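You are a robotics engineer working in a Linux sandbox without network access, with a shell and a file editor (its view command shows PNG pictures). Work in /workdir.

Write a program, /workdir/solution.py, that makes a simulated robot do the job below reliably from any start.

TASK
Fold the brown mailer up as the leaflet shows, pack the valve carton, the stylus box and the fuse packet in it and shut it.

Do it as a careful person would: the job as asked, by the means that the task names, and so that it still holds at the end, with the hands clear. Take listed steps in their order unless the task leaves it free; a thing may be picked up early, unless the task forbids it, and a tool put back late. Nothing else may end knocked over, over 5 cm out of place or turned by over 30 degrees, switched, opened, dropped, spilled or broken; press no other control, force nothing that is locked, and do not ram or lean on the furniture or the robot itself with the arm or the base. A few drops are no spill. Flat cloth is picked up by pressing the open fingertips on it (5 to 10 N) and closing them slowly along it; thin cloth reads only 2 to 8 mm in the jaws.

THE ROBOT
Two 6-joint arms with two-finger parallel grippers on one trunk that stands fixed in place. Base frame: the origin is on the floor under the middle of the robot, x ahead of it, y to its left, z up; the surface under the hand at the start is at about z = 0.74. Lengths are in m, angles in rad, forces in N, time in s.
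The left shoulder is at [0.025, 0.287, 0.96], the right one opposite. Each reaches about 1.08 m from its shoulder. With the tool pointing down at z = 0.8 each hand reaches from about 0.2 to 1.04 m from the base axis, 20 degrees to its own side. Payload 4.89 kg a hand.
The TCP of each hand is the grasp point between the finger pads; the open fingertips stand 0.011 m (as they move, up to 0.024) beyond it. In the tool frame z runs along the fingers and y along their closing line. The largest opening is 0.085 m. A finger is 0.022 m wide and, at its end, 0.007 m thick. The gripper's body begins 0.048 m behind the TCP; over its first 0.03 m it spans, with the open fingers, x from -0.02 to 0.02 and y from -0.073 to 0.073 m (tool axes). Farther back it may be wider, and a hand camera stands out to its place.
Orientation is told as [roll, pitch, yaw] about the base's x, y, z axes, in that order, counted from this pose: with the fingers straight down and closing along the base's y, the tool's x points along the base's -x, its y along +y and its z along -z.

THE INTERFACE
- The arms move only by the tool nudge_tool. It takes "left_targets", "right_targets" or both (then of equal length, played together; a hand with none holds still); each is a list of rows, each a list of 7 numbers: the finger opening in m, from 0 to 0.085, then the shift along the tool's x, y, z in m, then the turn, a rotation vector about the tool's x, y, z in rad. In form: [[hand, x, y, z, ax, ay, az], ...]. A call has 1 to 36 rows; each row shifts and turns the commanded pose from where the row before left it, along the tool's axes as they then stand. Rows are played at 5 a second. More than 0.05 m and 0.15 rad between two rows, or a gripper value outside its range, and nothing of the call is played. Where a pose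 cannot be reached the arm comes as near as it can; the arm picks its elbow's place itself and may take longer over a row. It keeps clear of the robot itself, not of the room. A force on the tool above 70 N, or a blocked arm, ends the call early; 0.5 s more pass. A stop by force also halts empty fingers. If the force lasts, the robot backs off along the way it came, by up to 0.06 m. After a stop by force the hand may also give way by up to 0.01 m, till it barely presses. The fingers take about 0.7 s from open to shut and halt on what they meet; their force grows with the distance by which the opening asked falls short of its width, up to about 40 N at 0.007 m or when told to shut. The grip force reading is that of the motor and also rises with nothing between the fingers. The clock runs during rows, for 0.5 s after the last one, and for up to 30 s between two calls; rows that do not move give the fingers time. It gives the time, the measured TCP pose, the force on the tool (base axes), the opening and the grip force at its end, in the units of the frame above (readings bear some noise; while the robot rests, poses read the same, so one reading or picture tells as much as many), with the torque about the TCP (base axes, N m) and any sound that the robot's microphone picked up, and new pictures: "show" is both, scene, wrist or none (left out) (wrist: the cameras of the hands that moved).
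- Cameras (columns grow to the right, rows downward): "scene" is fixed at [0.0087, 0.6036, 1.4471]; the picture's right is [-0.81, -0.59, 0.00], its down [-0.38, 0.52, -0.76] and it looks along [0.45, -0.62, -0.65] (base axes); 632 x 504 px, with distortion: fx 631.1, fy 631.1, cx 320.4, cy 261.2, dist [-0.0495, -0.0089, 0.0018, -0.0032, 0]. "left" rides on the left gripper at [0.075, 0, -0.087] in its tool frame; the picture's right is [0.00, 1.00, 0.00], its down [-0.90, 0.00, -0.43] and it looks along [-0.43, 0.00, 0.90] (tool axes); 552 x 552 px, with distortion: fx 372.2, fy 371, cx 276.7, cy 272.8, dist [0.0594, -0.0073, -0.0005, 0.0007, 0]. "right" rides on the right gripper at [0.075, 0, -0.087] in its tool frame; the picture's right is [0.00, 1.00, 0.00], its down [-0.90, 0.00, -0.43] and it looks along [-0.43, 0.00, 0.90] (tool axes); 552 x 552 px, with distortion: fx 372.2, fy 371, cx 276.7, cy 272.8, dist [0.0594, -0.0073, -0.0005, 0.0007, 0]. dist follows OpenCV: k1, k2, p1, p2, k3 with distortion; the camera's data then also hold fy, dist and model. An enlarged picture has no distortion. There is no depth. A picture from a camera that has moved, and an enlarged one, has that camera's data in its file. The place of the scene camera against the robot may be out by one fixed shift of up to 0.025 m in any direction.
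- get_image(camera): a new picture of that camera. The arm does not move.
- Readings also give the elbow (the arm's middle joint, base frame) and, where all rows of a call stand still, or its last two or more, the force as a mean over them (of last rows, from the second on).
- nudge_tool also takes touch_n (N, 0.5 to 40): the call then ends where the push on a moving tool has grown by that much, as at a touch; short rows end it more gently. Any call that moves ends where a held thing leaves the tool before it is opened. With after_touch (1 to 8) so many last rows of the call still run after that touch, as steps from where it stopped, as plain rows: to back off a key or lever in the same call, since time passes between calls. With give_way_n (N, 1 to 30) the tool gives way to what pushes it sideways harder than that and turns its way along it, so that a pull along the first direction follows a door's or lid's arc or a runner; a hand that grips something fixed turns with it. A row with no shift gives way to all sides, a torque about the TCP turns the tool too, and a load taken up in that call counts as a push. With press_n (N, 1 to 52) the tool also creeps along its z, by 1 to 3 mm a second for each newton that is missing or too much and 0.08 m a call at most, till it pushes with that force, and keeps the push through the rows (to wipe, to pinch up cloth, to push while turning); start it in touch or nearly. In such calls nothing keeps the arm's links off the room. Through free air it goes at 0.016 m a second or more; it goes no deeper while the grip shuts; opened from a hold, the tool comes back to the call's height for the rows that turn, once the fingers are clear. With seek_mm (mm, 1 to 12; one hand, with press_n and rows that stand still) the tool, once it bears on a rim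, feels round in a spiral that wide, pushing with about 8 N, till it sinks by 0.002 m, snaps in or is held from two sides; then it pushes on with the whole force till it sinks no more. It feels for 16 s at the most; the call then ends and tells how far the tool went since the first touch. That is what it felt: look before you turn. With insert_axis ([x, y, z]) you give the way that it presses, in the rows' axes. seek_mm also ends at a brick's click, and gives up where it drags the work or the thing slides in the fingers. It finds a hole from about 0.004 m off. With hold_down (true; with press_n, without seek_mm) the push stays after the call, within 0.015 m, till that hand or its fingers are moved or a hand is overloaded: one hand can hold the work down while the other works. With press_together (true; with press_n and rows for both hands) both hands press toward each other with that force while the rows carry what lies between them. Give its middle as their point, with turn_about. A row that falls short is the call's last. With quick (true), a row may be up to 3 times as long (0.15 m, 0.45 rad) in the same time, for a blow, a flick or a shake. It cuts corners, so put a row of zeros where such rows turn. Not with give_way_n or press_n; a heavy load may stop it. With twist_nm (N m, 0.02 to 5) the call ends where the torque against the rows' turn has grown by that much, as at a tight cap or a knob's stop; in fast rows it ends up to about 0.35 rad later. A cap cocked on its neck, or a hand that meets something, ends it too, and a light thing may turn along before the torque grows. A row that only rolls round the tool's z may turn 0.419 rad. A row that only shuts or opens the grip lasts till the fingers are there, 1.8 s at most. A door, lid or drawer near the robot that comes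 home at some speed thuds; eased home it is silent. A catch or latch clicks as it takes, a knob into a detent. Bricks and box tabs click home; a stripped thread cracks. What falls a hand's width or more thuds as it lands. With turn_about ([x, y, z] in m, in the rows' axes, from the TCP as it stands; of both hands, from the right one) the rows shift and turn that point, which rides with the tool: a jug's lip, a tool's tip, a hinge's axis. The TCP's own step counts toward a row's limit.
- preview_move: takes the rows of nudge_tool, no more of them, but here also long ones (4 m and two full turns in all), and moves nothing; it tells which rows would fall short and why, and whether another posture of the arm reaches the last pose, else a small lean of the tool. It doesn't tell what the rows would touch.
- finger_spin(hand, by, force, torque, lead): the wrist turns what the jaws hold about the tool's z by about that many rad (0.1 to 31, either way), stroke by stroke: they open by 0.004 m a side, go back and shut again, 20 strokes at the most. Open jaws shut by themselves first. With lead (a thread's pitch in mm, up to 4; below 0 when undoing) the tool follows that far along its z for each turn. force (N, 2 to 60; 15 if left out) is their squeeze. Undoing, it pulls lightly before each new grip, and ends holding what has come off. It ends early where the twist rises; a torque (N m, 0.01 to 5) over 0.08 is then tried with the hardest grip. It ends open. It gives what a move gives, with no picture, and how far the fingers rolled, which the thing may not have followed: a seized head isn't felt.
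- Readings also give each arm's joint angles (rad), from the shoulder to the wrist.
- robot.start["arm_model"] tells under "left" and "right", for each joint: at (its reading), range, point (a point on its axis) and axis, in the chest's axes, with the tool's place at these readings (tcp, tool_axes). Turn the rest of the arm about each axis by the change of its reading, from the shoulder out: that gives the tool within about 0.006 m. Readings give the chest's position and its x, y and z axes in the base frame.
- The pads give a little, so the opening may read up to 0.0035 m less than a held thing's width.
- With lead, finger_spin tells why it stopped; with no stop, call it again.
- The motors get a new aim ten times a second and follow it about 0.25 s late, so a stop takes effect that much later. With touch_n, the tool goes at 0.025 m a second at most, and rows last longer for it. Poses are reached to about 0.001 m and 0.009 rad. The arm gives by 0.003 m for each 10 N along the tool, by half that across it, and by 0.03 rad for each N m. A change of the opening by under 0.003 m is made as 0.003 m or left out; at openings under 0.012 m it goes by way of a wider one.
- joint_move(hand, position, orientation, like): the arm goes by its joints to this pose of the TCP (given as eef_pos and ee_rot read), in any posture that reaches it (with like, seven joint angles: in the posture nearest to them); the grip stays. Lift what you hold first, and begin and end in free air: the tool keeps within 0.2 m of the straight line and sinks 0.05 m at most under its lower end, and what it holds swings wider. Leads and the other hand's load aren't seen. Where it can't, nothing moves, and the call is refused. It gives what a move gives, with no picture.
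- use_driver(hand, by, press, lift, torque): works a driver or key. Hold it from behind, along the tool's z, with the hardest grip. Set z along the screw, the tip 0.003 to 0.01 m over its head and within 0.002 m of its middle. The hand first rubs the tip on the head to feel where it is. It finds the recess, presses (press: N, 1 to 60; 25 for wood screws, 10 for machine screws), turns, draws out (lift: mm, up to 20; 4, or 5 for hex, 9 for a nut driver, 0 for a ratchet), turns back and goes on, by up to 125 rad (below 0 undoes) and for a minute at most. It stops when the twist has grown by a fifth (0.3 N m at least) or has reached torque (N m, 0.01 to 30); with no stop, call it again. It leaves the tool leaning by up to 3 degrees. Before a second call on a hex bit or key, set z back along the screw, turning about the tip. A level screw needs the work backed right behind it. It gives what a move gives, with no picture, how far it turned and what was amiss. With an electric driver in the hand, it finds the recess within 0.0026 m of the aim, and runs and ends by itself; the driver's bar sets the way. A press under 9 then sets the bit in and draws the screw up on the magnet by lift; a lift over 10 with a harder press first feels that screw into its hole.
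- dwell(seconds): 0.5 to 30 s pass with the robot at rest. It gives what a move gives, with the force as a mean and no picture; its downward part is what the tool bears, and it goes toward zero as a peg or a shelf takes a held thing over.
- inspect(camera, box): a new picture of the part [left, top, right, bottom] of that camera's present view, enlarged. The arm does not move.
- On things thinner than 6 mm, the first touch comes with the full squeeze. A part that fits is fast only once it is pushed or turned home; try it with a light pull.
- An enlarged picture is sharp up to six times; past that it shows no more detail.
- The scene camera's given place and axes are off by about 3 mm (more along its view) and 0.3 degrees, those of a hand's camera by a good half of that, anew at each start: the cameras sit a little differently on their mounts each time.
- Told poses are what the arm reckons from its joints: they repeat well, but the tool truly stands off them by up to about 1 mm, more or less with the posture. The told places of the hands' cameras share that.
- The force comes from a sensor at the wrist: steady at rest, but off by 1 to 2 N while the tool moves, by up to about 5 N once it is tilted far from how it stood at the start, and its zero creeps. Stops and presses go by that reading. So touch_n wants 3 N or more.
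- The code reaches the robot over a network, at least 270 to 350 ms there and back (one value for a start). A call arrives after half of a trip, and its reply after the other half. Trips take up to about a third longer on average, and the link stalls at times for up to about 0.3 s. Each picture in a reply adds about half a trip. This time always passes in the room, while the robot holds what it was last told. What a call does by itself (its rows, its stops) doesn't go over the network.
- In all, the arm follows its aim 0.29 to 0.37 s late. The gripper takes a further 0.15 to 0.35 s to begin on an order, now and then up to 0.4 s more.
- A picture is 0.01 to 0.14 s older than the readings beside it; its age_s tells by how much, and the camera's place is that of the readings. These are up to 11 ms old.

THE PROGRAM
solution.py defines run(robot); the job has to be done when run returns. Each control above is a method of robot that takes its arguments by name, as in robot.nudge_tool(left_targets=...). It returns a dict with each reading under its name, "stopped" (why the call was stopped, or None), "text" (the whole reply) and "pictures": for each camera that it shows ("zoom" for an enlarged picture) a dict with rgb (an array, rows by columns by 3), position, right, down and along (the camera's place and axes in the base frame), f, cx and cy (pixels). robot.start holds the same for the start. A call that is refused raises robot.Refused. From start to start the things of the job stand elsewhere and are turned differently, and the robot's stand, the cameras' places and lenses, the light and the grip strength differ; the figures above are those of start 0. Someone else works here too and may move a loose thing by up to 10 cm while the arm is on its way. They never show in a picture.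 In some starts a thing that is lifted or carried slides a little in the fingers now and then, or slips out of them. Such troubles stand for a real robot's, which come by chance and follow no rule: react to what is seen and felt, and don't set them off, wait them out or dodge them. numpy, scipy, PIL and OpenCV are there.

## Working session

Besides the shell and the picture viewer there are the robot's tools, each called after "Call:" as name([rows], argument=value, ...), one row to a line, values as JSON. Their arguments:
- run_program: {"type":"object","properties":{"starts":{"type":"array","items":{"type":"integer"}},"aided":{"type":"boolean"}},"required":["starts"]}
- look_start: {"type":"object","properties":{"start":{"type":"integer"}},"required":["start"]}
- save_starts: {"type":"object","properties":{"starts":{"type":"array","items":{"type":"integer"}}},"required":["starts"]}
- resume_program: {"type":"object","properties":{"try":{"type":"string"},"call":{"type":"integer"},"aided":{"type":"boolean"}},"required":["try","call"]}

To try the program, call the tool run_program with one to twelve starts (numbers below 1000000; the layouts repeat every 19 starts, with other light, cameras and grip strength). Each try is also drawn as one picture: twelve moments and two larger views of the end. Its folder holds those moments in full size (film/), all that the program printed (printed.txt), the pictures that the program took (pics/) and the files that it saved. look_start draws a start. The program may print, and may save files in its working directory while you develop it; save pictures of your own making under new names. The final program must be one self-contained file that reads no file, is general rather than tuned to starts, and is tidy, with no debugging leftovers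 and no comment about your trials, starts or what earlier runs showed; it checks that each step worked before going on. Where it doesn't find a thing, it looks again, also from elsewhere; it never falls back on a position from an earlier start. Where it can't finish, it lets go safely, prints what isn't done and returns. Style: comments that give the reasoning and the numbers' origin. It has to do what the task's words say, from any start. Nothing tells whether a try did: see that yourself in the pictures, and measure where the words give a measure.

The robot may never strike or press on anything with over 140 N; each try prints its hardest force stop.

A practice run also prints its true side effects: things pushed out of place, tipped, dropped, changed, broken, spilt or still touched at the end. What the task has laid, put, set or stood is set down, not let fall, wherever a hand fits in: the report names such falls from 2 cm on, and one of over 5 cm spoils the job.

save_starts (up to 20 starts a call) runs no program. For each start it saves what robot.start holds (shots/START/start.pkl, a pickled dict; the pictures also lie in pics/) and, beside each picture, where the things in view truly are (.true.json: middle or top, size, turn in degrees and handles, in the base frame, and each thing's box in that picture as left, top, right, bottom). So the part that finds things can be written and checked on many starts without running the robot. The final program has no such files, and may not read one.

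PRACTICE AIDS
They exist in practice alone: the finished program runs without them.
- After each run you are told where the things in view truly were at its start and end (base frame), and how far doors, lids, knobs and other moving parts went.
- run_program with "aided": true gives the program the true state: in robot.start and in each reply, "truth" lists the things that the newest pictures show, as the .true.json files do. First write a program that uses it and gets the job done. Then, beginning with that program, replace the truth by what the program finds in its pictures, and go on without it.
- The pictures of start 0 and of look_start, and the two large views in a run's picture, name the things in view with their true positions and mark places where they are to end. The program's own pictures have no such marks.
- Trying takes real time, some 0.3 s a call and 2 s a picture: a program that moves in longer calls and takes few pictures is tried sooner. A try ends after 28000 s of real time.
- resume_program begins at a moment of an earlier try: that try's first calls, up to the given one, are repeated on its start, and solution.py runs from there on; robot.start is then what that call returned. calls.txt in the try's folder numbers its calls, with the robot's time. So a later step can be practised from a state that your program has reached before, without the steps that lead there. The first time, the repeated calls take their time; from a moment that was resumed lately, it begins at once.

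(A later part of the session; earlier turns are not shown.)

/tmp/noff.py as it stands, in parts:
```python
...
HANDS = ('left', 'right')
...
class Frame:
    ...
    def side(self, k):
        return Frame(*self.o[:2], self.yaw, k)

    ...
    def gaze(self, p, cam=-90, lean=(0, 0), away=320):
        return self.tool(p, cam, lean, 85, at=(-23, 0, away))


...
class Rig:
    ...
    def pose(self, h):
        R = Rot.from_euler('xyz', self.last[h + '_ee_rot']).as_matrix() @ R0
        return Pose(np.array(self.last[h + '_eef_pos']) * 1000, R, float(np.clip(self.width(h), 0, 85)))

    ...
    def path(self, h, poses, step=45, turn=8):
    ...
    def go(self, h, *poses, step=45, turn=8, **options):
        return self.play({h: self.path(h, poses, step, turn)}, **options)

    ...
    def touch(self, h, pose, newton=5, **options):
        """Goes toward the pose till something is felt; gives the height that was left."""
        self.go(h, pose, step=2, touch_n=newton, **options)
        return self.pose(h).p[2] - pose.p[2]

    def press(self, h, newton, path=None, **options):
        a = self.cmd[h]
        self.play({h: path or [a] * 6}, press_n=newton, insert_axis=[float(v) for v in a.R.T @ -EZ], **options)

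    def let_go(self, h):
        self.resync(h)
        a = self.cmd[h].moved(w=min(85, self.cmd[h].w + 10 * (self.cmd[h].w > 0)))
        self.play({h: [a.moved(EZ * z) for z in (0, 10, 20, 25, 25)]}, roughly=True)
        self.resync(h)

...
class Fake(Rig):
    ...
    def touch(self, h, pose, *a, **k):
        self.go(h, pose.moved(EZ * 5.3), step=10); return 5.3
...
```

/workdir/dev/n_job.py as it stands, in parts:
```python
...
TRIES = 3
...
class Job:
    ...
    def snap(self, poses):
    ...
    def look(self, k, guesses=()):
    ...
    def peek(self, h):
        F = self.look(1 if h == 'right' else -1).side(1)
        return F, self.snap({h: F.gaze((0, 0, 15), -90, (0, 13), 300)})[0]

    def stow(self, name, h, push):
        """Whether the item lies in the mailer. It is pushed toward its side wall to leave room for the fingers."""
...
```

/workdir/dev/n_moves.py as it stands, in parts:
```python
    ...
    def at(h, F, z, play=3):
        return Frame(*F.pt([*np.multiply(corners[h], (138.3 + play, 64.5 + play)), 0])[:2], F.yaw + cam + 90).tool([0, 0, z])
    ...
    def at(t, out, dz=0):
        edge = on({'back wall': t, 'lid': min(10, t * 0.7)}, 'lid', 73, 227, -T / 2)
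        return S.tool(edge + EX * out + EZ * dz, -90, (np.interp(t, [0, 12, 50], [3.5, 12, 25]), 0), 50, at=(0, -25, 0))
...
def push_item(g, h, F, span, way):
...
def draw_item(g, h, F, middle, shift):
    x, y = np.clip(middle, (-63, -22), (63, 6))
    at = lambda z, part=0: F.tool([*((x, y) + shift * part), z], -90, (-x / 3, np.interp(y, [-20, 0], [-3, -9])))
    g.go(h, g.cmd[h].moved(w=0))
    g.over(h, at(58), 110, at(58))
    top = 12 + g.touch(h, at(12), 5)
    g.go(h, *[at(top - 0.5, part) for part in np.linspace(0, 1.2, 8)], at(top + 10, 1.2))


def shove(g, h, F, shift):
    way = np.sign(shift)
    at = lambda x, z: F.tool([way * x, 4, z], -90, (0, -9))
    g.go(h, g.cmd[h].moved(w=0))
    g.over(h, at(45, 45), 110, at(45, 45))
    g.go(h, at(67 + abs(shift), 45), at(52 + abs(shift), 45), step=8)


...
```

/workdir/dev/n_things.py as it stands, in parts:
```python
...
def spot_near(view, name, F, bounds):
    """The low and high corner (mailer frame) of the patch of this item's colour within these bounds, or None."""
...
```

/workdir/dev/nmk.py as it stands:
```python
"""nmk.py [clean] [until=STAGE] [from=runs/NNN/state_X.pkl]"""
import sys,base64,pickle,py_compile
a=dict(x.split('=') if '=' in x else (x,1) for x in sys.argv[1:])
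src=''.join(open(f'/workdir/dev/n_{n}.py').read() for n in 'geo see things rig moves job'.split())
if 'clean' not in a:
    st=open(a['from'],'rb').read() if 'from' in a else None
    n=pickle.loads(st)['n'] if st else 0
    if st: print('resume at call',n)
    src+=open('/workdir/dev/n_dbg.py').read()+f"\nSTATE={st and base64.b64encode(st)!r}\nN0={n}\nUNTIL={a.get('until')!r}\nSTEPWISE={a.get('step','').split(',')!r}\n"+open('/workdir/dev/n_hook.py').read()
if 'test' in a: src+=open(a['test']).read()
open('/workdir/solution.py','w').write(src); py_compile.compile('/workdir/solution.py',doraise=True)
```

```bash
cd /workdir; sed 's/array//g' runs/054_start20/log.txt | cut -c1-130; grep "draw_item\|shove" runs/054_start20/trace.txt | cut -c1-55 | head -20
```

```text
[255] == fill t=914 [485.  -1. -87.]
[287]   (left tool) ['left']
[287] CARRY stopped in row 1 (left hand): the held thing left the tool; the commanded pose is now the measured one
[296]             l err +1.1,+0.4,-0.2 321/15 Rtop=90(95) moved 3,-1,0
[297]   packed valve None (([-133.,   -1.,   12.]), 0, 0)
[297]   packed valve [-147. -120.  -38.   35.] (([-133.,   -1.,   12.]), 0, 0)
[301] shove       l err +1.4,+1.2,+0.2 323/24 Rtop=90(95) Rin=90(85)
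[305]   spot valve (([477., 126.]), 5, (72, 24, 24), np.float64(1.8)) ([0.476, 0.128, 0.752], 3.0, 0)
[314] -           l err +1.1,+1.2,+0.2 310/24 Rtop=90(95) Rin=90(85)
[315]   packed valve [-39. -13. -30.  41.] (([-27.,   4.,  15.]), 0, 0)
[321] -           l err +0.9,+1.2,+0.1 352/22 Rtop=90(95) Rin=90(85)
[322]   packed valve [-79. -53. -32.  39.] (([-68.,   3.,  15.]), 1, 0)
[327] draw_item   l err +1.2,+1.2,+0.1 348/25 Rtop=90(95) Rin=90(85)
[328]   packed valve [-79. -54. -30.  41.] (([-68.,   3.,  15.]), 0, 0)
[333] draw_item   l err +1.2,+1.3,+0.3 304/26 Rtop=90(95) Rin=90(85)
[334]   packed valve [-79. -55. -31.  41.] (([-68.,   3.,  15.]), 0, 0)
[347] -           r err -3.0,+1.5,-0.3 298/24 Rtop=90(95) Rin=90(85) moved -4,-0,-0
[348]   packed stylu [  6.  40. -18.  30.] (([26.,  4., 12.]), 0, 0)
[354] -           r err -2.9,+1.3,-0.3 291/10 Rtop=90(95) Rin=90(85)
[355]   packed stylu [ 42.  77. -19.  31.] (([63.,  4., 12.]), 1, 0)
[360] draw_item   r err -2.3,+1.3,-0.3 287/10 Rin=90(85)
[361]   packed stylu [ 38.  73. -19.  30.] (([60.,  4., 12.]), 1, 0)
[366] draw_item   r err -2.7,+1.1,-0.1 290/12 Rin=90(85) moved -5,0,-0
[367]   packed stylu [ 36.  70. -19.  30.] (([57.,  4., 12.]), 1, 0)
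[380] -           r err -2.8,+0.9,-0.1 288/10 Rin=90(86)
[381]   packed fuse  [-27.  11. -15.  31.] (([-5.,  7., 11.]), -1, 0)
[381] DONE
[298] shove l [  0  48 323] F[-1  0  0] w0 Lbe=89 Lin=8
[299] shove l [45  0 70] F[0 0 1] w0 Lin=86 Ltop=93 Rbe
[300] shove l [99  1 69] F[0 0 0] w0 Ltop=93 Rbe=89 Rfe
[301] shove l [-154   -5  358] F[-1  0  0] w85 Lin=86 L
[323] draw_item l [ -1  48 325] F[-1  0  0] w0 Lbe=89 L
[324] draw_item l [-55   0  82] F[0 0 0] w0 Lbe=89 Lfe=
[325] draw_item l [-54   1  52] F[0 0 1] w0 Lbe=89 Lfe=
[326] draw_item l [-41   0  61] F[0 0 0] w0 Lbe=89 Lfe=
[327] draw_item l [-155   -2  357] F[-1 -1  0] w85 Lin=
[329] draw_item l [ -1  47 323] F[-1  0  0] w0 Lbe=89 L
[330] draw_item l [-55   2  80] F[ 0 -1  0] w0 Lbe=89 L
[331] draw_item l [-55   2  52] F[0 0 1] w0 Lbe=89 Lfe=
[332] draw_item l [-40   2  62] F[ 0  0 -1] w0 Lbe=89 L
[333] draw_item l [-155   -2  357] F[-1  0  0] w85 Lin=
[356] draw_item r [  0  48 326] F[0 0 1] w0 Lbe=89 Lin=
[357] draw_item r [50  2 84] F[0 0 1] w0 Ltop=93 Rbe=89
[358] draw_item r [50  2 46] F[0 0 2] w0 Lin=86 Ltop=93
[359] draw_item r [40  2 56] F[0 0 1] w0 Lin=86 Ltop=93
[360] draw_item r [153 -25 357] F[-1  1  1] w85 Ltop=93
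[362] draw_item r [  0  47 323] F[-1  0  1] w0 Lbe=89 L
```

```bash
cd /workdir; python - <<'E'
import sys; sys.path.insert(0,'/workdir/dev'); from ed import sub
sub('moves','''    top = 12 + g.touch(h, at(12), 5)
    g.go(h, *[at(top - 0.5, part) for part in np.linspace(0, 1.2, 8)], at(top + 10, 1.2))
''','''    top = 12 + g.touch(h, at(12), 5)
    g.press(h, 8, [at(top, part) for part in np.r_[np.zeros(5), np.linspace(0, 1.2, 10)]])
    g.let_go(h)
''')
m=open('dev/nmk.py').read()
m=m.replace("a.get('step','')","a.get('step','none')"); open('dev/nmk.py','w').write(m)
E
cat > /tmp/t1.py <<'E'

def fill(self):
    self.g.cmd = {h: self.g.pose(h) for h in HANDS}
    self.shape.F = Frame(484, -42, -86)
    self.stow('valve carton', 'left', 0)
Job.fill = fill
E
python dev/nmk.py from=runs/052_start20/state_fill.pkl until=fill test=/tmp/t1.py
```

```text
resume at call 255
```

Call:
resume_program(try="054_start20", call=322, aided=true)

```text
start 20: the program ran to its end; ended at 1130 s after 25 calls; force stops 0; side effects: none; picture: runs/055_start20/film.png
truly, at the start (base frame, m): brown mailer middle [0.532, -0.033, 0.741], turned 54.0 degrees; valve carton middle [0.517, 0.278, 0.752], turned -11.0 degrees; brown mailer inside top [0.528, -0.031, 0.743], turned 54.0 degrees; stylus box middle [0.543, -0.278, 0.749], turned -18.0 degrees; fuse packet middle [0.673, -0.171, 0.748], turned 22.0 degrees; brown mailer left front ear middle [0.533, -0.166, 0.741], turned to -0.0 degrees (shut 90.0, open 0.0); brown mailer right inner wall middle [0.638, 0.114, 0.741], turned to -0.0 degrees (shut 90.0, open 0.0); brown mailer right wall top middle [0.62, 0.088, 0.741], turned to -0.0 degrees (shut 90.0, open 0.0); brown mailer right back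 ear middle [0.531, 0.1, 0.741], turned to 0.0 degrees (shut 90.0, open 0.0); brown mailer left inner wall middle [0.425, -0.18, 0.741], turned to -0.0 degrees (shut 90.0, open 0.0); brown mailer left wall top middle [0.444, -0.154, 0.741], turned to -0.0 degrees (shut 90.0, open 0.0); brown mailer right outer wall middle [0.601, 0.062, 0.741], turned to -0.0 degrees (shut 90.0, open 0.0); brown mailer right lid wing middle [0.46, 0.14, 0.741], turned to 0.0 degrees (shut 90.0, open 0.0); brown mailer left outer wall middle [0.463, -0.128, 0.741], turned to -0.0 degrees (shut 90.0, open 0.0); brown mailer front wall middle [0.596, -0.08, 0.741], turned to 0.0 degrees (shut 90.0, open 0.0); brown mailer right front ear middle [0.659, 0.007, 0.741], turned to -0.0 degrees (shut 90.0, open 0.0)
truly, at the end (base frame, m): brown mailer middle [0.485, -0.047, 0.741], turned -86.0 degrees; valve carton middle [0.483, 0.02, 0.755], turned 4.0 degrees; brown mailer inside top [0.489, -0.047, 0.743], turned -86.0 degrees; stylus box middle [0.546, -0.39, 0.749], turned 0.0 degrees; fuse packet middle [0.674, -0.391, 0.748], turned 0.0 degrees; brown mailer right lid wing middle [0.544, -0.142, 0.85], turned to 0.9 degrees (shut 90.0, open 0.0); brown mailer tuck flap middle [0.537, -0.044, 0.925], turned to 0.1 degrees (shut 90.0, open 0.0); brown mailer right wall top middle [0.491, -0.132, 0.799], turned to 94.7 degrees (shut 90.0, open 0.0); brown mailer right front ear middle [0.462, -0.134, 0.769], turned to 89.4 degrees (shut 90.0, open 0.0); brown mailer right outer wall middle [0.491, -0.136, 0.771], turned to 89.5 degrees (shut 90.0, open 0.0); brown mailer left lid wing middle [0.53, 0.054, 0.85], turned to 0.0 degrees (shut 90.0, open 0.0); brown mailer right inner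 wall middle [0.491, -0.129, 0.771], turned to 84.6 degrees (shut 90.0, open 0.0); brown mailer lid middle [0.537, -0.044, 0.849], turned to 0.2 degrees (shut 90.0, open 0.0); brown mailer left wall top middle [0.479, 0.038, 0.799], turned to 93.1 degrees (shut 90.0, open 0.0); brown mailer front wall middle [0.433, -0.051, 0.77], turned to 89.4 degrees (shut 90.0, open 0.0); brown mailer left outer wall middle [0.479, 0.041, 0.771], turned to 89.5 degrees (shut 90.0, open 0.0)
truly, parts that move: brown mailer left front ear turns from 90 (shut) to 0 (open) degrees: -0 at the start, -0 to 89.4 on the way, 89.4 at the end; brown mailer right inner wall turns from 90 (shut) to 0 (open) degrees: -0 at the start, -0 to 84.6 on the way, 84.6 at the end; brown mailer right wall top turns from 90 (shut) to 0 (open) degrees: -0 at the start, -0 to 94.8 on the way, 94.7 at the end; brown mailer right back ear turns from 90 (shut) to 0 (open) degrees: 0 at the start, 0 to 89.4 on the way, 89.4 at the end; brown mailer left inner wall turns from 90 (shut) to 0 (open) degrees: -0 at the start, -0 to 86.1 on the way, 86.1 at the end; brown mailer left wall top turns from 90 (shut) to 0 (open) degrees: -0 at the start, -0 to 93.2 on the way, 93.1 at the end; brown mailer right outer wall turns from 90 (shut) to 0 (open) degrees: -0 at the start, -0 to 89.5 on the way, 89.5 at the end; brown mailer right lid wing turns from 90 (shut) to 0 (open) degrees: 0 at the start, 0 to 0.9 on the way, 0.9 at the end
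done 278
```

```bash
cd /workdir; sed 's/array//g' runs/055_start20/log.txt | cut -c1-130; grep "draw_item\|shove" runs/055_start20/trace.txt | cut -c1-55 | head -20
```

```text
[255] == fill t=1052 [485.  -1. -87.]
[256]             l err +1.5,+0.4,+0.3 323/30 Rtop=90(95) Rin=90(85) moved 7,1,0
[257]   packed valve [-79. -54. -31.  41.] (([-68.,   4.,  15.]), 1, 0)
[263] draw_item   l err +1.2,+1.2,+0.3 296/27 Rtop=90(95) Rin=90(85)
[264]   packed valve [-79. -54. -33.  38.] (([-69.,   2.,  15.]), 0, 0)
[270] draw_item   l err +1.2,+1.0,+0.5 310/20 Rtop=90(95) Rin=90(85)
[271]   packed valve [-79. -55. -32.  40.] (([-69.,   2.,  15.]), 0, 0)
[277] draw_item   l err +1.1,+1.5,+0.2 345/25 Rtop=90(95) Rin=90(85)
[278]   packed valve [-79. -55. -32.  39.] (([-68.,   2.,  15.]), 0, 0)
[278] DONE
[258] draw_item l [  0  47 323] F[-1  0  0] w0 Lin=86 L
[259] draw_item l [-55   2  80] F[-1  0  0] w0 Lin=86 L
[260] draw_item l [-55   2  52] F[0 0 1] w0 Lin=86 Lout
[261] draw_item l [-40   1  47] F[0 0 0] w0 Lin=86 Lout
[262] draw_item l [-41   1  72] F[0 0 0] w0 Lin=86 Lout
[263] draw_item l [-154   -2  357] F[-1  0  0] w85 Lin=
[265] draw_item l [  0  47 323] F[-1  0  0] w0 Lin=86 L
[266] draw_item l [-54  -2  80] F[0 0 0] w0 Lin=86 Lout
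[267] draw_item l [-54  -1  52] F[-1  0  2] w0 Lin=86 L
[268] draw_item l [-41  -1  51] F[0 0 7] w0 Lin=86 Lout
[269] draw_item l [-41  -2  73] F[0 0 0] w0 Lin=86 Lout
[270] draw_item l [-155   -1  357] F[-1  0  0] w85 Lin=
[272] draw_item l [ -1  47 323] F[-1  0  0] w0 Lin=86 L
[273] draw_item l [-55   0  80] F[0 0 0] w0 Lin=86 Lout
[274] draw_item l [-54   1  52] F[-1  0  2] w0 Lin=86 L
[275] draw_item l [-39   0  51] F[1 1 7] w0 Lin=86 Lout
[276] draw_item l [-40  -1  73] F[ 0  0 -1] w0 Lin=86 L
[277] draw_item l [-153    0  358] F[-1  0  0] w85 Lin=
```

```bash
cd /workdir; python - <<'E'
import sys; sys.path.insert(0,'/workdir/dev'); from ed import sub
sub('moves','def draw_item(','','def shove(')
sub('job','''        for attempt in range(TRIES + 1):
            F, view = self.peek(h)''','''        for attempt in range(TRIES):
            F = self.look(1 if h == 'right' else -1).side(1)
            span = spot_near(self.snap({h: F.gaze((0, 0, 15), -90, (0, 13), 300)})[0], name, F, (79, 50))
            if span is None or not push or max(push * span[:, 0]) > 58 or attempt == TRIES - 1:
                return span is not None
            try:
                push_item(self.g, h, F, span, push)
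            except Stuck:
                self.g.let_go(h)

''','    def make_room')
sub('job','    def peek(','','    def stow(')
sub('hook',' draw_item','')
E
python dev/nmk.py
```

```text
(no output)
```

Call:
run_program(starts=[23,41,43,44,46,47], aided=true)

```text
start 23: the program ran to its end; ended at 501 s after 141 calls; force stops 0; side effects: none; picture: runs/056_start23/film.png
truly, at the start (base frame, m): brown mailer middle [0.371, -0.028, 0.741], turned -90.0 degrees; valve carton middle [0.309, 0.236, 0.752], turned -150.0 degrees; brown mailer inside top [0.375, -0.028, 0.743], turned -90.0 degrees; stylus box middle [0.472, -0.216, 0.749], turned -80.0 degrees; fuse packet middle [0.468, -0.345, 0.748], turned -43.0 degrees; brown mailer left lid wing middle [0.531, 0.069, 0.741], turned to 0.0 degrees (shut 90.0, open 0.0); brown mailer tuck flap middle [0.605, -0.03, 0.741], turned to -0.0 degrees (shut 90.0, open 0.0); brown mailer left back ear middle [0.451, 0.079, 0.741], turned to 0.0 degrees (shut 90.0, open 0.0); brown mailer lid middle [0.53, -0.03, 0.741], turned to -0.0 degrees (shut 90.0, open 0.0); mailer leaflet middle [0.73, -0.149, 0.873], turned -93.0 degrees; brown mailer back wall middle [0.451, -0.029, 0.741], turned to -0.0 degrees (shut 90.0, open 0.0); brown mailer left inner wall middle [0.372, 0.153, 0.741], turned to -0.0 degrees (shut 90.0, open 0.0); brown mailer left wall top middle [0.372, 0.122, 0.741], turned to -0.0 degrees (shut 90.0, open 0.0); brown mailer left outer wall middle [0.372, 0.089, 0.741], turned to -0.0 degrees (shut 90.0, open 0.0); brown mailer right lid wing middle [0.529, -0.128, 0.741], turned to 0.0 degrees (shut 90.0, open 0.0); brown mailer right back ear middle [0.449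, -0.136, 0.741], turned to 0.0 degrees (shut 90.0, open 0.0)
truly, at the end (base frame, m): brown mailer middle [0.464, -0.001, 0.741], turned -89.0 degrees; valve carton middle [0.396, 0.39, 0.752], turned -180.0 degrees; brown mailer inside top [0.468, -0.001, 0.743], turned -89.0 degrees; stylus box middle [0.585, -0.409, 0.749], turned 1.0 degrees; fuse packet middle [0.469, -0.389, 0.748], turned 0.0 degrees; brown mailer right lid wing middle [0.532, -0.098, 0.849], turned to 1.2 degrees (shut 90.0, open 0.0); brown mailer left lid wing middle [0.531, 0.098, 0.849], turned to 0.0 degrees (shut 90.0, open 0.0); brown mailer right inner wall middle [0.466, -0.182, 0.742], turned to -0.0 degrees (shut 90.0, open 0.0); brown mailer tuck flap middle [0.542, 0.0, 0.923], turned to 0.5 degrees (shut 90.0, open 0.0); brown mailer right wall top middle [0.466, -0.151, 0.742], turned to 0.2 degrees (shut 90.0, open 0.0); brown mailer left inner wall middle [0.462, 0.18, 0.742], turned to 0.7 degrees (shut 90.0, open 0.0); brown mailer right back ear middle [0.526, -0.107, 0.768], turned to -13.3 degrees (shut 90.0, open 0.0); brown mailer right front ear middle [0.39, -0.109, 0.756], turned to 0.5 degrees (shut 90.0, open 0.0); brown mailer left wall top middle [0.463, 0.149, 0.742], turned to -0.3 degrees (shut 90.0, open 0.0); brown mailer right outer wall middle [0.465, -0.119, 0.742], turned to 0.5 degrees (shut 90.0, open 0.0); brown mailer left back ear middle [0.524, 0.106, 0.768], turned to -13.3 degrees (shut 90.0, open 0.0)
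truly, parts that move: brown mailer left lid wing turns from 90 (shut) to 0 (open) degrees: 0 at the start, 0 to 0 on the way, 0 at the end; brown mailer tuck flap turns from 90 (shut) to 0 (open) degrees: -0 at the start, -1.9 to 0.7 on the way, 0.5 at the end; brown mailer left back ear turns from 90 (shut) to 0 (open) degrees: 0 at the start, -27.8 to 0 on the way, -13.3 at the end; brown mailer lid turns from 90 (shut) to 0 (open) degrees: -0 at the start, -0 to 10.2 on the way, 0.3 at the end; brown mailer back wall turns from 90 (shut) to 0 (open) degrees: -0 at the start, -0 to 148.1 on the way, 81.4 at the end; brown mailer left inner wall turns from 90 (shut) to 0 (open) degrees: -0 at the start, -0 to 1.3 on the way, 0.7 at the end; brown mailer left wall top turns from 90 (shut) to 0 (open) degrees: -0 at the start, -1.1 to -0 on the way, -0.3 at the end; brown mailer left outer wall turns from 90 (shut) to 0 (open) degrees: -0 at the start, -0.1 to 0.4 on the way, 0.4 at the end
Not done: 137 the front wall is not lifted

start 41: the program ran to its end; ended at 285 s after 90 calls; force stops 0; side effects: none; picture: runs/056_start41/film.png
truly, at the start (base frame, m): brown mailer middle [0.466, 0.004, 0.741], turned -76.0 degrees; valve carton middle [0.548, 0.248, 0.752], turned -52.0 degrees; brown mailer inside top [0.47, 0.005, 0.743], turned -76.0 degrees; stylus box middle [0.685, -0.328, 0.749], turned 125.0 degrees; fuse packet middle [0.509, -0.31, 0.748], turned -66.0 degrees; brown mailer left lid wing middle [0.598, 0.137, 0.741], turned to 0.0 degrees (shut 90.0, open 0.0); mailer leaflet middle [0.835, 0.014, 0.873], turned -85.0 degrees; brown mailer tuck flap middle [0.694, 0.059, 0.741], turned to -0.0 degrees (shut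 90.0, open 0.0); brown mailer lid middle [0.621, 0.041, 0.741], turned to -0.0 degrees (shut 90.0, open 0.0); brown mailer left back ear middle [0.518, 0.127, 0.741], turned to 0.0 degrees (shut 90.0, open 0.0); brown mailer back wall middle [0.545, 0.023, 0.741], turned to -0.0 degrees (shut 90.0, open 0.0); brown mailer right lid wing middle [0.645, -0.054, 0.741], turned to 0.0 degrees (shut 90.0, open 0.0); brown mailer left outer wall middle [0.438, 0.118, 0.741], turned to -0.0 degrees (shut 90.0, open 0.0); brown mailer left wall top middle [0.431, 0.149, 0.741], turned to -0.0 degrees (shut 90.0, open 0.0); brown mailer left inner wall middle [0.423, 0.18, 0.741], turned to -0.0 degrees (shut 90.0, open 0.0); brown mailer right back ear middle [0.568, -0.082, 0.741], turned to 0.0 degrees (shut 90.0, open 0.0)
truly, at the end (base frame, m): brown mailer middle [0.456, -0.001, 0.742], turned -88.0 degrees; valve carton middle [0.544, 0.389, 0.752], turned 0.0 degrees; brown mailer inside top [0.46, 0.0, 0.743], turned -88.0 degrees; stylus box middle [0.684, -0.39, 0.749], turned -180.0 degrees; fuse packet middle [0.474, -0.39, 0.748], turned 0.0 degrees; brown mailer right inner wall middle [0.463, -0.182, 0.742], turned to 0.0 degrees (shut 90.0, open 0.0); brown mailer left inner wall middle [0.449, 0.181, 0.742], turned to 0.0 degrees (shut 90.0, open 0.0); brown mailer right wall top middle [0.461, -0.15, 0.742], turned to 0.0 degrees (shut 90.0, open 0.0); brown mailer left wall top middle [0.45, 0.149, 0.742], turned to 0.0 degrees (shut 90.0, open 0.0); brown mailer right outer wall middle [0.46, -0.118, 0.742], turned to 0.0 degrees (shut 90.0, open 0.0); brown mailer left outer wall middle [0.451, 0.117, 0.742], turned to 0.0 degrees (shut 90.0, open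 0.0); brown mailer right front ear middle [0.381, -0.111, 0.742], turned to 0.0 degrees (shut 90.0, open 0.0); brown mailer right back ear middle [0.538, -0.105, 0.746], turned to 0.0 degrees (shut 90.0, open 0.0); brown mailer left back ear middle [0.53, 0.11, 0.746], turned to 0.0 degrees (shut 90.0, open 0.0); brown mailer left front ear middle [0.373, 0.104, 0.742], turned to 0.0 degrees (shut 90.0, open 0.0); brown mailer left lid wing middle [0.61, 0.103, 0.758], turned to 0.0 degrees (shut 90.0, open 0.0)
truly, parts that move: brown mailer left lid wing turns from 90 (shut) to 0 (open) degrees: 0 at the start, 0 to 0 on the way, 0 at the end; brown mailer tuck flap turns from 90 (shut) to 0 (open) degrees: -0 at the start, -0 to 1 on the way, 1 at the end; brown mailer lid turns from 90 (shut) to 0 (open) degrees: -0 at the start, -2 to -0 on the way, -1.4 at the end; brown mailer left back ear turns from 90 (shut) to 0 (open) degrees: 0 at the start, 0 to 0 on the way, 0 at the end; brown mailer back wall turns from 90 (shut) to 0 (open) degrees: -0 at the start, -0 to 9.4 on the way, 9.4 at the end; brown mailer right lid wing turns from 90 (shut) to 0 (open) degrees: 0 at the start, 0 to 0 on the way, 0 at the end; brown mailer left outer wall turns from 90 (shut) to 0 (open) degrees: -0 at the start, -0 to -0 on the way, 0 at the end; brown mailer left wall top turns from 90 (shut) to 0 (open) degrees: -0 at the start, -0 to -0 on the way, 0 at the end
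Not done: 86 the lid is not lifted

start 43: the program ran to its end; ended at 1250 s after 352 calls; force stops 0; side effects: none; picture: runs/056_start43/film.png
truly, at the start (base frame, m): brown mailer middle [0.346, -0.015, 0.741], turned -84.0 degrees; valve carton middle [0.424, 0.218, 0.752], turned 57.0 degrees; brown mailer inside top [0.35, -0.015, 0.743], turned -84.0 degrees; stylus box middle [0.361, -0.328, 0.749], turned 78.0 degrees; fuse packet middle [0.45, -0.29, 0.748], turned -85.0 degrees; brown mailer left lid wing middle [0.495, 0.099, 0.741], turned to 0.0 degrees (shut 90.0, open 0.0); mailer leaflet middle [0.755, -0.018, 0.873], turned -80.0 degrees; brown mailer tuck flap middle [0.58, 0.01, 0.741], turned to -0.0 degrees (shut 90.0, open 0.0); brown mailer lid middle [0.505, 0.002, 0.741], turned to -0.0 degrees (shut 90.0, open 0.0); brown mailer left back ear middle [0.413, 0.1, 0.741], turned to 0.0 degrees (shut 90.0, open 0.0); brown mailer right inner wall middle [0.365, -0.196, 0.741], turned to -0.0 degrees (shut 90.0, open 0.0); brown mailer back wall middle [0.426, -0.007, 0.741], turned to -0.0 degrees (shut 90.0, open 0.0); brown mailer right lid wing middle [0.515, -0.096, 0.741], turned to 0.0 degrees (shut 90.0, open 0.0); brown mailer right back ear middle [0.436, -0.114, 0.741], turned to 0.0 degrees (shut 90.0, open 0.0); brown mailer right wall top middle [0.362, -0.164, 0.741], turned to -0.0 degrees (shut 90.0, open 0.0); brown mailer left wall top middle [0.33, 0.134, 0.741], turned to -0.0 degrees (shut 90.0, open 0.0)
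truly, at the end (base frame, m): brown mailer left wall top middle [0.47, 0.084, 0.799], turned to 92.4 degrees (shut 90.0, open 0.0); brown mailer right wall top middle [0.476, -0.086, 0.799], turned to 94.2 degrees (shut 90.0, open 0.0); brown mailer left outer wall middle [0.47, 0.088, 0.771], turned to 89.5 degrees (shut 90.0, open 0.0); brown mailer left lid wing middle [0.472, 0.076, 0.776], turned to 91.6 degrees (shut 90.0, open 0.0); brown mailer left inner wall middle [0.47, 0.081, 0.771], turned to 86.8 degrees (shut 90.0, open 0.0); brown mailer right outer wall middle [0.476, -0.089, 0.771], turned to 89.5 degrees (shut 90.0, open 0.0); brown mailer right lid wing middle [0.477, -0.077, 0.776], turned to 91.4 degrees (shut 90.0, open 0.0); brown mailer right inner wall middle [0.476, -0.082, 0.771], turned to 85.1 degrees (shut 90.0, open 0.0); brown mailer lid middle [0.474, -0.001, 0.797], turned to 91.4 degrees (shut 90.0, open 0.0); brown mailer front wall middle [0.421, -0.003, 0.77], turned to 89.3 degrees (shut 90.0, open 0.0); brown mailer tuck flap middle [0.424, -0.003, 0.77], turned to 88.2 degrees (shut 90.0, open 0.0); brown mailer back wall middle [0.524, 0.001, 0.771], turned to 91.1 degrees (shut 90.0, open 0.0)
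truly, parts that move: brown mailer left lid wing turns from 90 (shut) to 0 (open) degrees: 0 at the start, -1.5 to 172 on the way, 91.6 at the end; brown mailer tuck flap turns from 90 (shut) to 0 (open) degrees: -0 at the start, -0 to 110.6 on the way, 88.2 at the end; brown mailer lid turns from 90 (shut) to 0 (open) degrees: -0 at the start, -8.9 to 91.4 on the way, 91.4 at the end; brown mailer left back ear turns from 90 (shut) to 0 (open) degrees: 0 at the start, -33.9 to 163.1 on the way, 89.5 at the end; brown mailer right inner wall turns from 90 (shut) to 0 (open) degrees: -0 at the start, -0 to 104.5 on the way, 85.1 at the end; brown mailer back wall turns from 90 (shut) to 0 (open) degrees: -0 at the start, -0 to 149.5 on the way, 91.1 at the end; brown mailer right lid wing turns from 90 (shut) to 0 (open) degrees: 0 at the start, 0 to 172 on the way, 91.4 at the end; brown mailer right back ear turns from 90 (shut) to 0 (open) degrees: 0 at the start, -33.9 to 159.9 on the way, 89.5 at the end
done 348

start 44: the program ran to its end; ended at 1284 s after 359 calls; force stops 0; side effects: none; picture: runs/056_start44/film.png
truly, at the start (base frame, m): brown mailer middle [0.418, -0.046, 0.741], turned -60.0 degrees; valve carton middle [0.46, 0.251, 0.752], turned 29.0 degrees; brown mailer inside top [0.421, -0.044, 0.743], turned -60.0 degrees; stylus box middle [0.654, -0.255, 0.749], turned -68.0 degrees; fuse packet middle [0.574, -0.282, 0.748], turned -100.0 degrees; mailer leaflet middle [0.791, 0.068, 0.873], turned -82.0 degrees; brown mailer tuck flap middle [0.621, 0.071, 0.741], turned to -0.0 degrees (shut 90.0, open 0.0); brown mailer left lid wing middle [0.507, 0.119, 0.741], turned to 0.0 degrees (shut 90.0, open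 0.0); brown mailer lid middle [0.556, 0.034, 0.741], turned to -0.0 degrees (shut 90.0, open 0.0); brown mailer right lid wing middle [0.605, -0.051, 0.741], turned to 0.0 degrees (shut 90.0, open 0.0); brown mailer back wall middle [0.488, -0.006, 0.741], turned to -0.0 degrees (shut 90.0, open 0.0); brown mailer left back ear middle [0.432, 0.086, 0.741], turned to 0.0 degrees (shut 90.0, open 0.0); brown mailer right back ear middle [0.54, -0.1, 0.741], turned to 0.0 degrees (shut 90.0, open 0.0); brown mailer left outer wall middle [0.359, 0.055, 0.741], turned to -0.0 degrees (shut 90.0, open 0.0); brown mailer left wall top middle [0.343, 0.083, 0.741], turned to -0.0 degrees (shut 90.0, open 0.0); brown mailer left inner wall middle [0.327, 0.11, 0.741], turned to -0.0 degrees (shut 90.0, open 0.0)
truly, at the end (base frame, m): brown mailer left wall top middle [0.469, 0.082, 0.799], turned to 91.9 degrees (shut 90.0, open 0.0); brown mailer right wall top middle [0.476, -0.088, 0.799], turned to 92.5 degrees (shut 90.0, open 0.0); brown mailer left outer wall middle [0.469, 0.085, 0.771], turned to 89.5 degrees (shut 90.0, open 0.0); brown mailer left lid wing middle [0.471, 0.073, 0.776], turned to 92.5 degrees (shut 90.0, open 0.0); brown mailer left inner wall middle [0.469, 0.078, 0.771], turned to 87.4 degrees (shut 90.0, open 0.0); brown mailer right outer wall middle [0.476, -0.092, 0.771], turned to 89.5 degrees (shut 90.0, open 0.0); brown mailer right lid wing middle [0.477, -0.08, 0.776], turned to 91.5 degrees (shut 90.0, open 0.0); brown mailer right inner wall middle [0.476, -0.084, 0.771], turned to 86.7 degrees (shut 90.0, open 0.0); brown mailer lid middle [0.473, -0.003, 0.797], turned to 91.4 degrees (shut 90.0, open 0.0); brown mailer front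 wall middle [0.421, -0.005, 0.77], turned to 89.3 degrees (shut 90.0, open 0.0); brown mailer tuck flap middle [0.424, -0.005, 0.77], turned to 88.2 degrees (shut 90.0, open 0.0); brown mailer back wall middle [0.524, -0.001, 0.771], turned to 91.1 degrees (shut 90.0, open 0.0)
truly, parts that move: brown mailer tuck flap turns from 90 (shut) to 0 (open) degrees: -0 at the start, -0 to 107.6 on the way, 88.2 at the end; brown mailer left lid wing turns from 90 (shut) to 0 (open) degrees: 0 at the start, -1.5 to 172 on the way, 92.5 at the end; brown mailer lid turns from 90 (shut) to 0 (open) degrees: -0 at the start, -8.5 to 91.4 on the way, 91.4 at the end; brown mailer right lid wing turns from 90 (shut) to 0 (open) degrees: 0 at the start, 0 to 172 on the way, 91.5 at the end; brown mailer back wall turns from 90 (shut) to 0 (open) degrees: -0 at the start, -0 to 148.2 on the way, 91.1 at the end; brown mailer left back ear turns from 90 (shut) to 0 (open) degrees: 0 at the start, -27.8 to 162.5 on the way, 89.5 at the end; brown mailer right back ear turns from 90 (shut) to 0 (open) degrees: 0 at the start, -27.8 to 159.9 on the way, 89.5 at the end; brown mailer left outer wall turns from 90 (shut) to 0 (open) degrees: -0 at the start, -0.1 to 90.5 on the way, 89.5 at the end
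done 355

start 46: the program ran to its end; ended at 1257 s after 353 calls; force stops 1, the hardest at 70 N; side effects: none; picture: runs/056_start46/film.png
truly, at the start (base frame, m): brown mailer middle [0.41, -0.042, 0.741], turned -118.0 degrees; valve carton middle [0.431, 0.241, 0.752], turned 107.0 degrees; brown mailer inside top [0.413, -0.044, 0.743], turned -118.0 degrees; stylus box middle [0.494, -0.285, 0.749], turned 174.0 degrees; fuse packet middle [0.347, -0.292, 0.748], turned -100.0 degrees; brown mailer left inner wall middle [0.496, 0.117, 0.741], turned to -0.0 degrees (shut 90.0, open 0.0); brown mailer left back ear middle [0.53, 0.015, 0.741], turned to 0.0 degrees (shut 90.0, open 0.0); brown mailer left wall top middle [0.481, 0.089, 0.741], turned to -0.0 degrees (shut 90.0, open 0.0); brown mailer left outer wall middle [0.466, 0.061, 0.741], turned to -0.0 degrees (shut 90.0, open 0.0); brown mailer left lid wing middle [0.597, -0.032, 0.741], turned to 0.0 degrees (shut 90.0, open 0.0); brown mailer left front ear middle [0.391, 0.09, 0.741], turned to -0.0 degrees (shut 90.0, open 0.0); brown mailer back wall middle [0.481, -0.081, 0.741], turned to -0.0 degrees (shut 90.0, open 0.0); brown mailer lid middle [0.55, -0.118, 0.741], turned to -0.0 degrees (shut 90.0, open 0.0); brown mailer front wall middle [0.339, -0.004, 0.741], turned to 0.0 degrees (shut 90.0, open 0.0); mailer leaflet middle [0.782, -0.124, 0.873], turned -76.0 degrees; brown mailer tuck flap middle [0.616, -0.154, 0.741], turned to -0.0 degrees (shut 90.0, open 0.0)
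truly, at the end (base frame, m): brown mailer middle [0.472, 0.001, 0.741], turned -90.0 degrees; brown mailer left wall top middle [0.472, 0.086, 0.799], turned to 92.3 degrees (shut 90.0, open 0.0); brown mailer right wall top middle [0.473, -0.084, 0.799], turned to 94.4 degrees (shut 90.0, open 0.0); brown mailer left outer wall middle [0.472, 0.09, 0.771], turned to 89.5 degrees (shut 90.0, open 0.0); brown mailer left front ear middle [0.442, 0.086, 0.769], turned to 89.4 degrees (shut 90.0, open 0.0); brown mailer left lid wing middle [0.473, 0.077, 0.776], turned to 91.8 degrees (shut 90.0, open 0.0); brown mailer left inner wall middle [0.472, 0.082, 0.771], turned to 87.0 degrees (shut 90.0, open 0.0); brown mailer right outer wall middle [0.473, -0.088, 0.771], turned to 89.5 degrees (shut 90.0, open 0.0); brown mailer right lid wing middle [0.474, -0.075, 0.776], turned to 92.8 degrees (shut 90.0, open 0.0); brown mailer right inner wall middle [0.473, -0.08, 0.771], turned to 84.9 degrees (shut 90.0, open 0.0); brown mailer lid middle [0.473, 0.001, 0.797], turned to 91.4 degrees (shut 90.0, open 0.0); brown mailer front wall middle [0.421, 0.001, 0.77], turned to 89.3 degrees (shut 90.0, open 0.0); brown mailer tuck flap middle [0.424, 0.001, 0.77], turned to 88.2 degrees (shut 90.0, open 0.0); brown mailer back wall middle [0.523, 0.001, 0.771], turned to 91.1 degrees (shut 90.0, open 0.0); mailer leaflet middle [0.782, -0.124, 0.873], turned -76.0 degrees
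truly, parts that move: brown mailer left inner wall turns from 90 (shut) to 0 (open) degrees: -0 at the start, -0 to 101.5 on the way, 87 at the end; brown mailer left back ear turns from 90 (shut) to 0 (open) degrees: 0 at the start, -29.5 to 162.2 on the way, 89.5 at the end; brown mailer left wall top turns from 90 (shut) to 0 (open) degrees: -0 at the start, -1.1 to 98.4 on the way, 92.3 at the end; brown mailer left outer wall turns from 90 (shut) to 0 (open) degrees: -0 at the start, -0.5 to 90.5 on the way, 89.5 at the end; brown mailer left lid wing turns from 90 (shut) to 0 (open) degrees: 0 at the start, -1.4 to 172 on the way, 91.8 at the end; brown mailer left front ear turns from 90 (shut) to 0 (open) degrees: -0 at the start, -25 to 163.7 on the way, 89.4 at the end; brown mailer back wall turns from 90 (shut) to 0 (open) degrees: -0 at the start, -0 to 148.6 on the way, 91.1 at the end; brown mailer lid turns from 90 (shut) to 0 (open) degrees: -0 at the start, -10.6 to 91.4 on the way, 91.4 at the end
done 349

start 47: the program ran to its end; ended at 212 s after 68 calls; force stops 0; side effects: none; picture: runs/056_start47/film.png
truly, at the start (base frame, m): brown mailer middle [0.605, 0.038, 0.741], turned -126.0 degrees; valve carton middle [0.763, 0.253, 0.752], turned -176.0 degrees; brown mailer inside top [0.608, 0.036, 0.743], turned -126.0 degrees; stylus box middle [0.845, -0.245, 0.749], turned -2.0 degrees; fuse packet middle [0.65, -0.273, 0.748], turned -12.0 degrees; brown mailer left inner wall middle [0.71, 0.186, 0.741], turned to -0.0 degrees (shut 90.0, open 0.0); brown mailer left wall top middle [0.692, 0.16, 0.741], turned to -0.0 degrees (shut 90.0, open 0.0); brown mailer left front ear middle [0.603, 0.172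, 0.741], turned to -0.0 degrees (shut 90.0, open 0.0); brown mailer left outer wall middle [0.673, 0.134, 0.741], turned to -0.0 degrees (shut 90.0, open 0.0); brown mailer right lid wing middle [0.677, -0.135, 0.741], turned to 0.0 degrees (shut 90.0, open 0.0); brown mailer right back ear middle [0.606, -0.095, 0.741], turned to 0.0 degrees (shut 90.0, open 0.0); brown mailer right inner wall middle [0.499, -0.109, 0.741], turned to -0.0 degrees (shut 90.0, open 0.0); brown mailer left back ear middle [0.731, 0.079, 0.741], turned to 0.0 degrees (shut 90.0, open 0.0); brown mailer right wall top middle [0.517, -0.084, 0.741], turned to -0.0 degrees (shut 90.0, open 0.0); brown mailer right outer wall middle [0.536, -0.057, 0.741], turned to -0.0 degrees (shut 90.0, open 0.0); brown mailer front wall middle [0.539, 0.085, 0.741], turned to 0.0 degrees (shut 90.0, open 0.0)
truly, at the end (base frame, m): brown mailer middle [0.5, 0.004, 0.742], turned -92.0 degrees; valve carton middle [0.726, 0.391, 0.752], turned -180.0 degrees; brown mailer inside top [0.504, 0.004, 0.743], turned -92.0 degrees; stylus box middle [0.725, -0.479, 0.749], turned 0.0 degrees; fuse packet middle [0.65, -0.39, 0.748], turned 0.0 degrees; brown mailer right inner wall middle [0.494, -0.177, 0.742], turned to 0.0 degrees (shut 90.0, open 0.0); brown mailer left inner wall middle [0.506, 0.185, 0.742], turned to 0.0 degrees (shut 90.0, open 0.0); brown mailer right wall top middle [0.495, -0.146, 0.742], turned to 0.0 degrees (shut 90.0, open 0.0); brown mailer left wall top middle [0.505, 0.154, 0.742], turned to 0.0 degrees (shut 90.0, open 0.0); brown mailer right outer wall middle [0.496, -0.114, 0.742], turned to -0.0 degrees (shut 90.0, open 0.0); brown mailer left front ear middle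 [0.425, 0.114, 0.741], turned to 0.0 degrees (shut 90.0, open 0.0); brown mailer left outer wall middle [0.504, 0.121, 0.742], turned to -0.0 degrees (shut 90.0, open 0.0); brown mailer right front ear middle [0.417, -0.101, 0.741], turned to -1.1 degrees (shut 90.0, open 0.0); brown mailer right back ear middle [0.575, -0.106, 0.742], turned to 0.1 degrees (shut 90.0, open 0.0); brown mailer left back ear middle [0.583, 0.108, 0.742], turned to 0.0 degrees (shut 90.0, open 0.0); brown mailer right lid wing middle [0.656, -0.1, 0.742], turned to 0.1 degrees (shut 90.0, open 0.0)
truly, parts that move: brown mailer left inner wall turns from 90 (shut) to 0 (open) degrees: -0 at the start, -0 to -0 on the way, 0 at the end; brown mailer left wall top turns from 90 (shut) to 0 (open) degrees: -0 at the start, -0 to -0 on the way, 0 at the end; brown mailer left front ear turns from 90 (shut) to 0 (open) degrees: -0 at the start, -0 to -0 on the way, 0 at the end; brown mailer left outer wall turns from 90 (shut) to 0 (open) degrees: -0 at the start, -0 to -0 on the way, -0 at the end; brown mailer right lid wing turns from 90 (shut) to 0 (open) degrees: 0 at the start, 0 to 0.1 on the way, 0.1 at the end; brown mailer right back ear turns from 90 (shut) to 0 (open) degrees: 0 at the start, 0 to 0.1 on the way, 0.1 at the end; brown mailer right inner wall turns from 90 (shut) to 0 (open) degrees: -0 at the start, -0 to -0 on the way, 0 at the end; brown mailer left back ear turns from 90 (shut) to 0 (open) degrees: 0 at the start, 0 to 0 on the way, 0 at the end
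Not done: 64 the mailer cannot be made out
```

```bash
cd /workdir; python dev/sum.py runs/056_*
```

```text
## runs/056_start23
   [10]             r err +0.1,+1.5,-0.1 1028/446 UNSOUND
   [137] FAILED the front wall is not lifted
|0 drag mv3,6,0 |59 356 -3 -90 lift:b=28(26) swin:b=67(67) bend:b=89(88) |94 drag |103 464 -1 -90 pr6.9 pris:f=-21(22) pr8.9 pris:f=-27(28) pr10.3 pris:f=-30(30)
  err {'l': [-0.8, -1.4, -0.1], 'r': [0.3, 2.3, 0.1]} miss 0.43
## runs/056_start41
   [10]             r err +1.9,-0.4,+0.5 825/620 UNSOUND
   [32]   spot fuse  None ([0.475, -0.388, 0.748], -64.0, 0)
   [86] FAILED the lid is not lifted
|0 drag mv4,-0,2 |63 455 -4 -88 lift:b=1(7) lift:b=3(9) lift:b=0(8)
  err {'l': [0.5, 0.6, 0.0], 'r': [3.0, -0.3, 0.4]} miss 0.75
## runs/056_start43
   [3]   spot stylu (array([ 360., -332.]), 79, (52, 36, 18), np.float64(0.5)) ([0.361, -0.328, 0.749], 78.0, 0)
   [3]   spot fuse  (array([ 450., -294.]), -84, (46, 38, 17), np.float64(0.5)) ([0.45, -0.29, 0.748], -85.0, 0)
   [348] DONE
|0 drag mv3,-3,2 |59 357 -3 -88 lift:b=10(11) lift:b=23(24) swin:b=67(67) bend:b=89(89) |98 drag mv2,-4,1 |107 461 -2 -89 pr8.0 pris:f=22(21) bend:f=88(87) mv-0,5,1 |140 fold:Rbe=94(91) fold:Rfe=94(89) fold:Lbe=97(93) fold:Lfe=97(93) |180 bend:b=90(90) bend:f=90(87) lift:Lout=33(36) click se60.8 seat:Lout=83(90) lift:Rout=34 click se60.6 seat:Rout=90(90) |253 469 -2 -88  valve -38 -14 5 39 -25,2,15 ,0,0   valve -67 -42 -31 37 -54,2,15 ,1,0   stylu 4 39 -18 32 22,7,12 ,0,0   stylu 32 67 -18 33 50,8,12 ,-1,0   fuse -24 14 -19 28 -5,5,11 ,0,0  |309 fold:tuck=56(54) fold:Rw=93(92) fold:Lw=96(92) pres:lid=121(91)
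  err {'l': [-0.7, 0.2, 0.0], 'r': [1.4, -1.8, 0.1]} miss 0.32
## runs/056_start44
   [10]             r err -0.1,+2.2,+0.1 816/619 UNSOUND
   [258] seat        r err +3.5,+0.5,+0.5 155/37 f=82(89) Rout=77(90) Rtop=80 Rin=83(87)
   [355] DONE
|0 drag mv6,-1,2 |59 409 -6 -88 lift:b=9(9) lift:b=18(18) lift:b=23(23) swin:b=68(68) bend:b=89(88) |103 drag mv5,-2,0 |112 463 -5 -90 pr7.1 pris:f=24(22) bend:f=89(88) mv-0,5,1 |145 fold:Rfe=-4(-12)/Rbe=92(91) fold:Rfe=91(89) fold:Lbe=98(94) fold:Lfe=96(92) |184 bend:b=88(89) bend:f=84(88) lift:Lout=35(36) click se61.1 seat:Lout=76(90) lift:Rout=34 click se60.9 seat:Rout=77(90) |260 472 -7 -88  valve -35 -12 10 40 -22,3,15 ,1,0   valve -66 -41 -28 40 -53,4,15 ,1,0   stylu 6 39 -20 29 20,4,12 ,-1,0   stylu 35 70 -20 30 53,4,12 ,0,0   fuse -23 14 -19 27 -5,3,11 ,0,0  |316 fold:tuck=57(54) fold:Rw=93(92) fold:Lw=99(93) pres:lid=122(91)
  err {'l': [-0.6, -1.1, -0.3], 'r': [2.3, 0.2, 0.1]} miss 0.76
## runs/056_start46
   [101] STOP stopped in row 17 (right hand): the force on the tool passed its limit at 70 N (the readings are from after th
   [101] STUCK drag stopped in row 17 (right hand): the force on the t
   [349] DONE
|0 drag mv-3,2,-1 |59 362 3 -91 lift:b=23(24) mv-1,1,1 swin:b=68(68) bend:b=89(89) |94 drag mv-2,100,-0 |105 461 4 -91 pr6.3 pris:f=23(23) bend:f=90(88) mv-0,4,1 |138 fold:Rbe=95(94) fold:Rfe=93(88) fold:Lbe=97(94) fold:Lfe=96(93) |178 bend:b=90(89) bend:f=90(88) lift:Lout=34(36) click se60.7 seat:Lout=90(90) lift:Rout=34(37) click se60.2 seat:Rout=90(90) |254 471 3 -90  valve -42 -18 -28 42 -30,7,15 ,0,0   valve -66 -41 -28 42 -53,7,15 ,1,0   stylu 4 38 -21 29 25,2,12 ,0,0   stylu 29 64 -21 29 50,2,12 ,-1,0   fuse -28 9 -13 31 -6,6,11 ,0,0  |310 fold:tuck=57(55) fold:Rw=94(93) fold:Lw=96(92) pres:lid=122(91)
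  err {'l': [0.3, -0.7, -0.1], 'r': [-1.6, 1.6, 0.2]} miss 0.3
## runs/056_start47
   [62] -           r err +2.8,+0.9,-0.0 167/83 UNSOUND
   [63] -           r err +2.6,+0.7,-0.0 349/169 UNSOUND
   [64] -           r err +2.7,+0.7,-0.0 525/260 UNSOUND
   [64] FAILED the mailer cannot be made out
|0 drag mv-1,1,-2 |59 501 1 -92
  err {'l': [-0.5, -0.1, 0.0], 'r': [2.8, 0.7, 0.0]} miss 0.5
```

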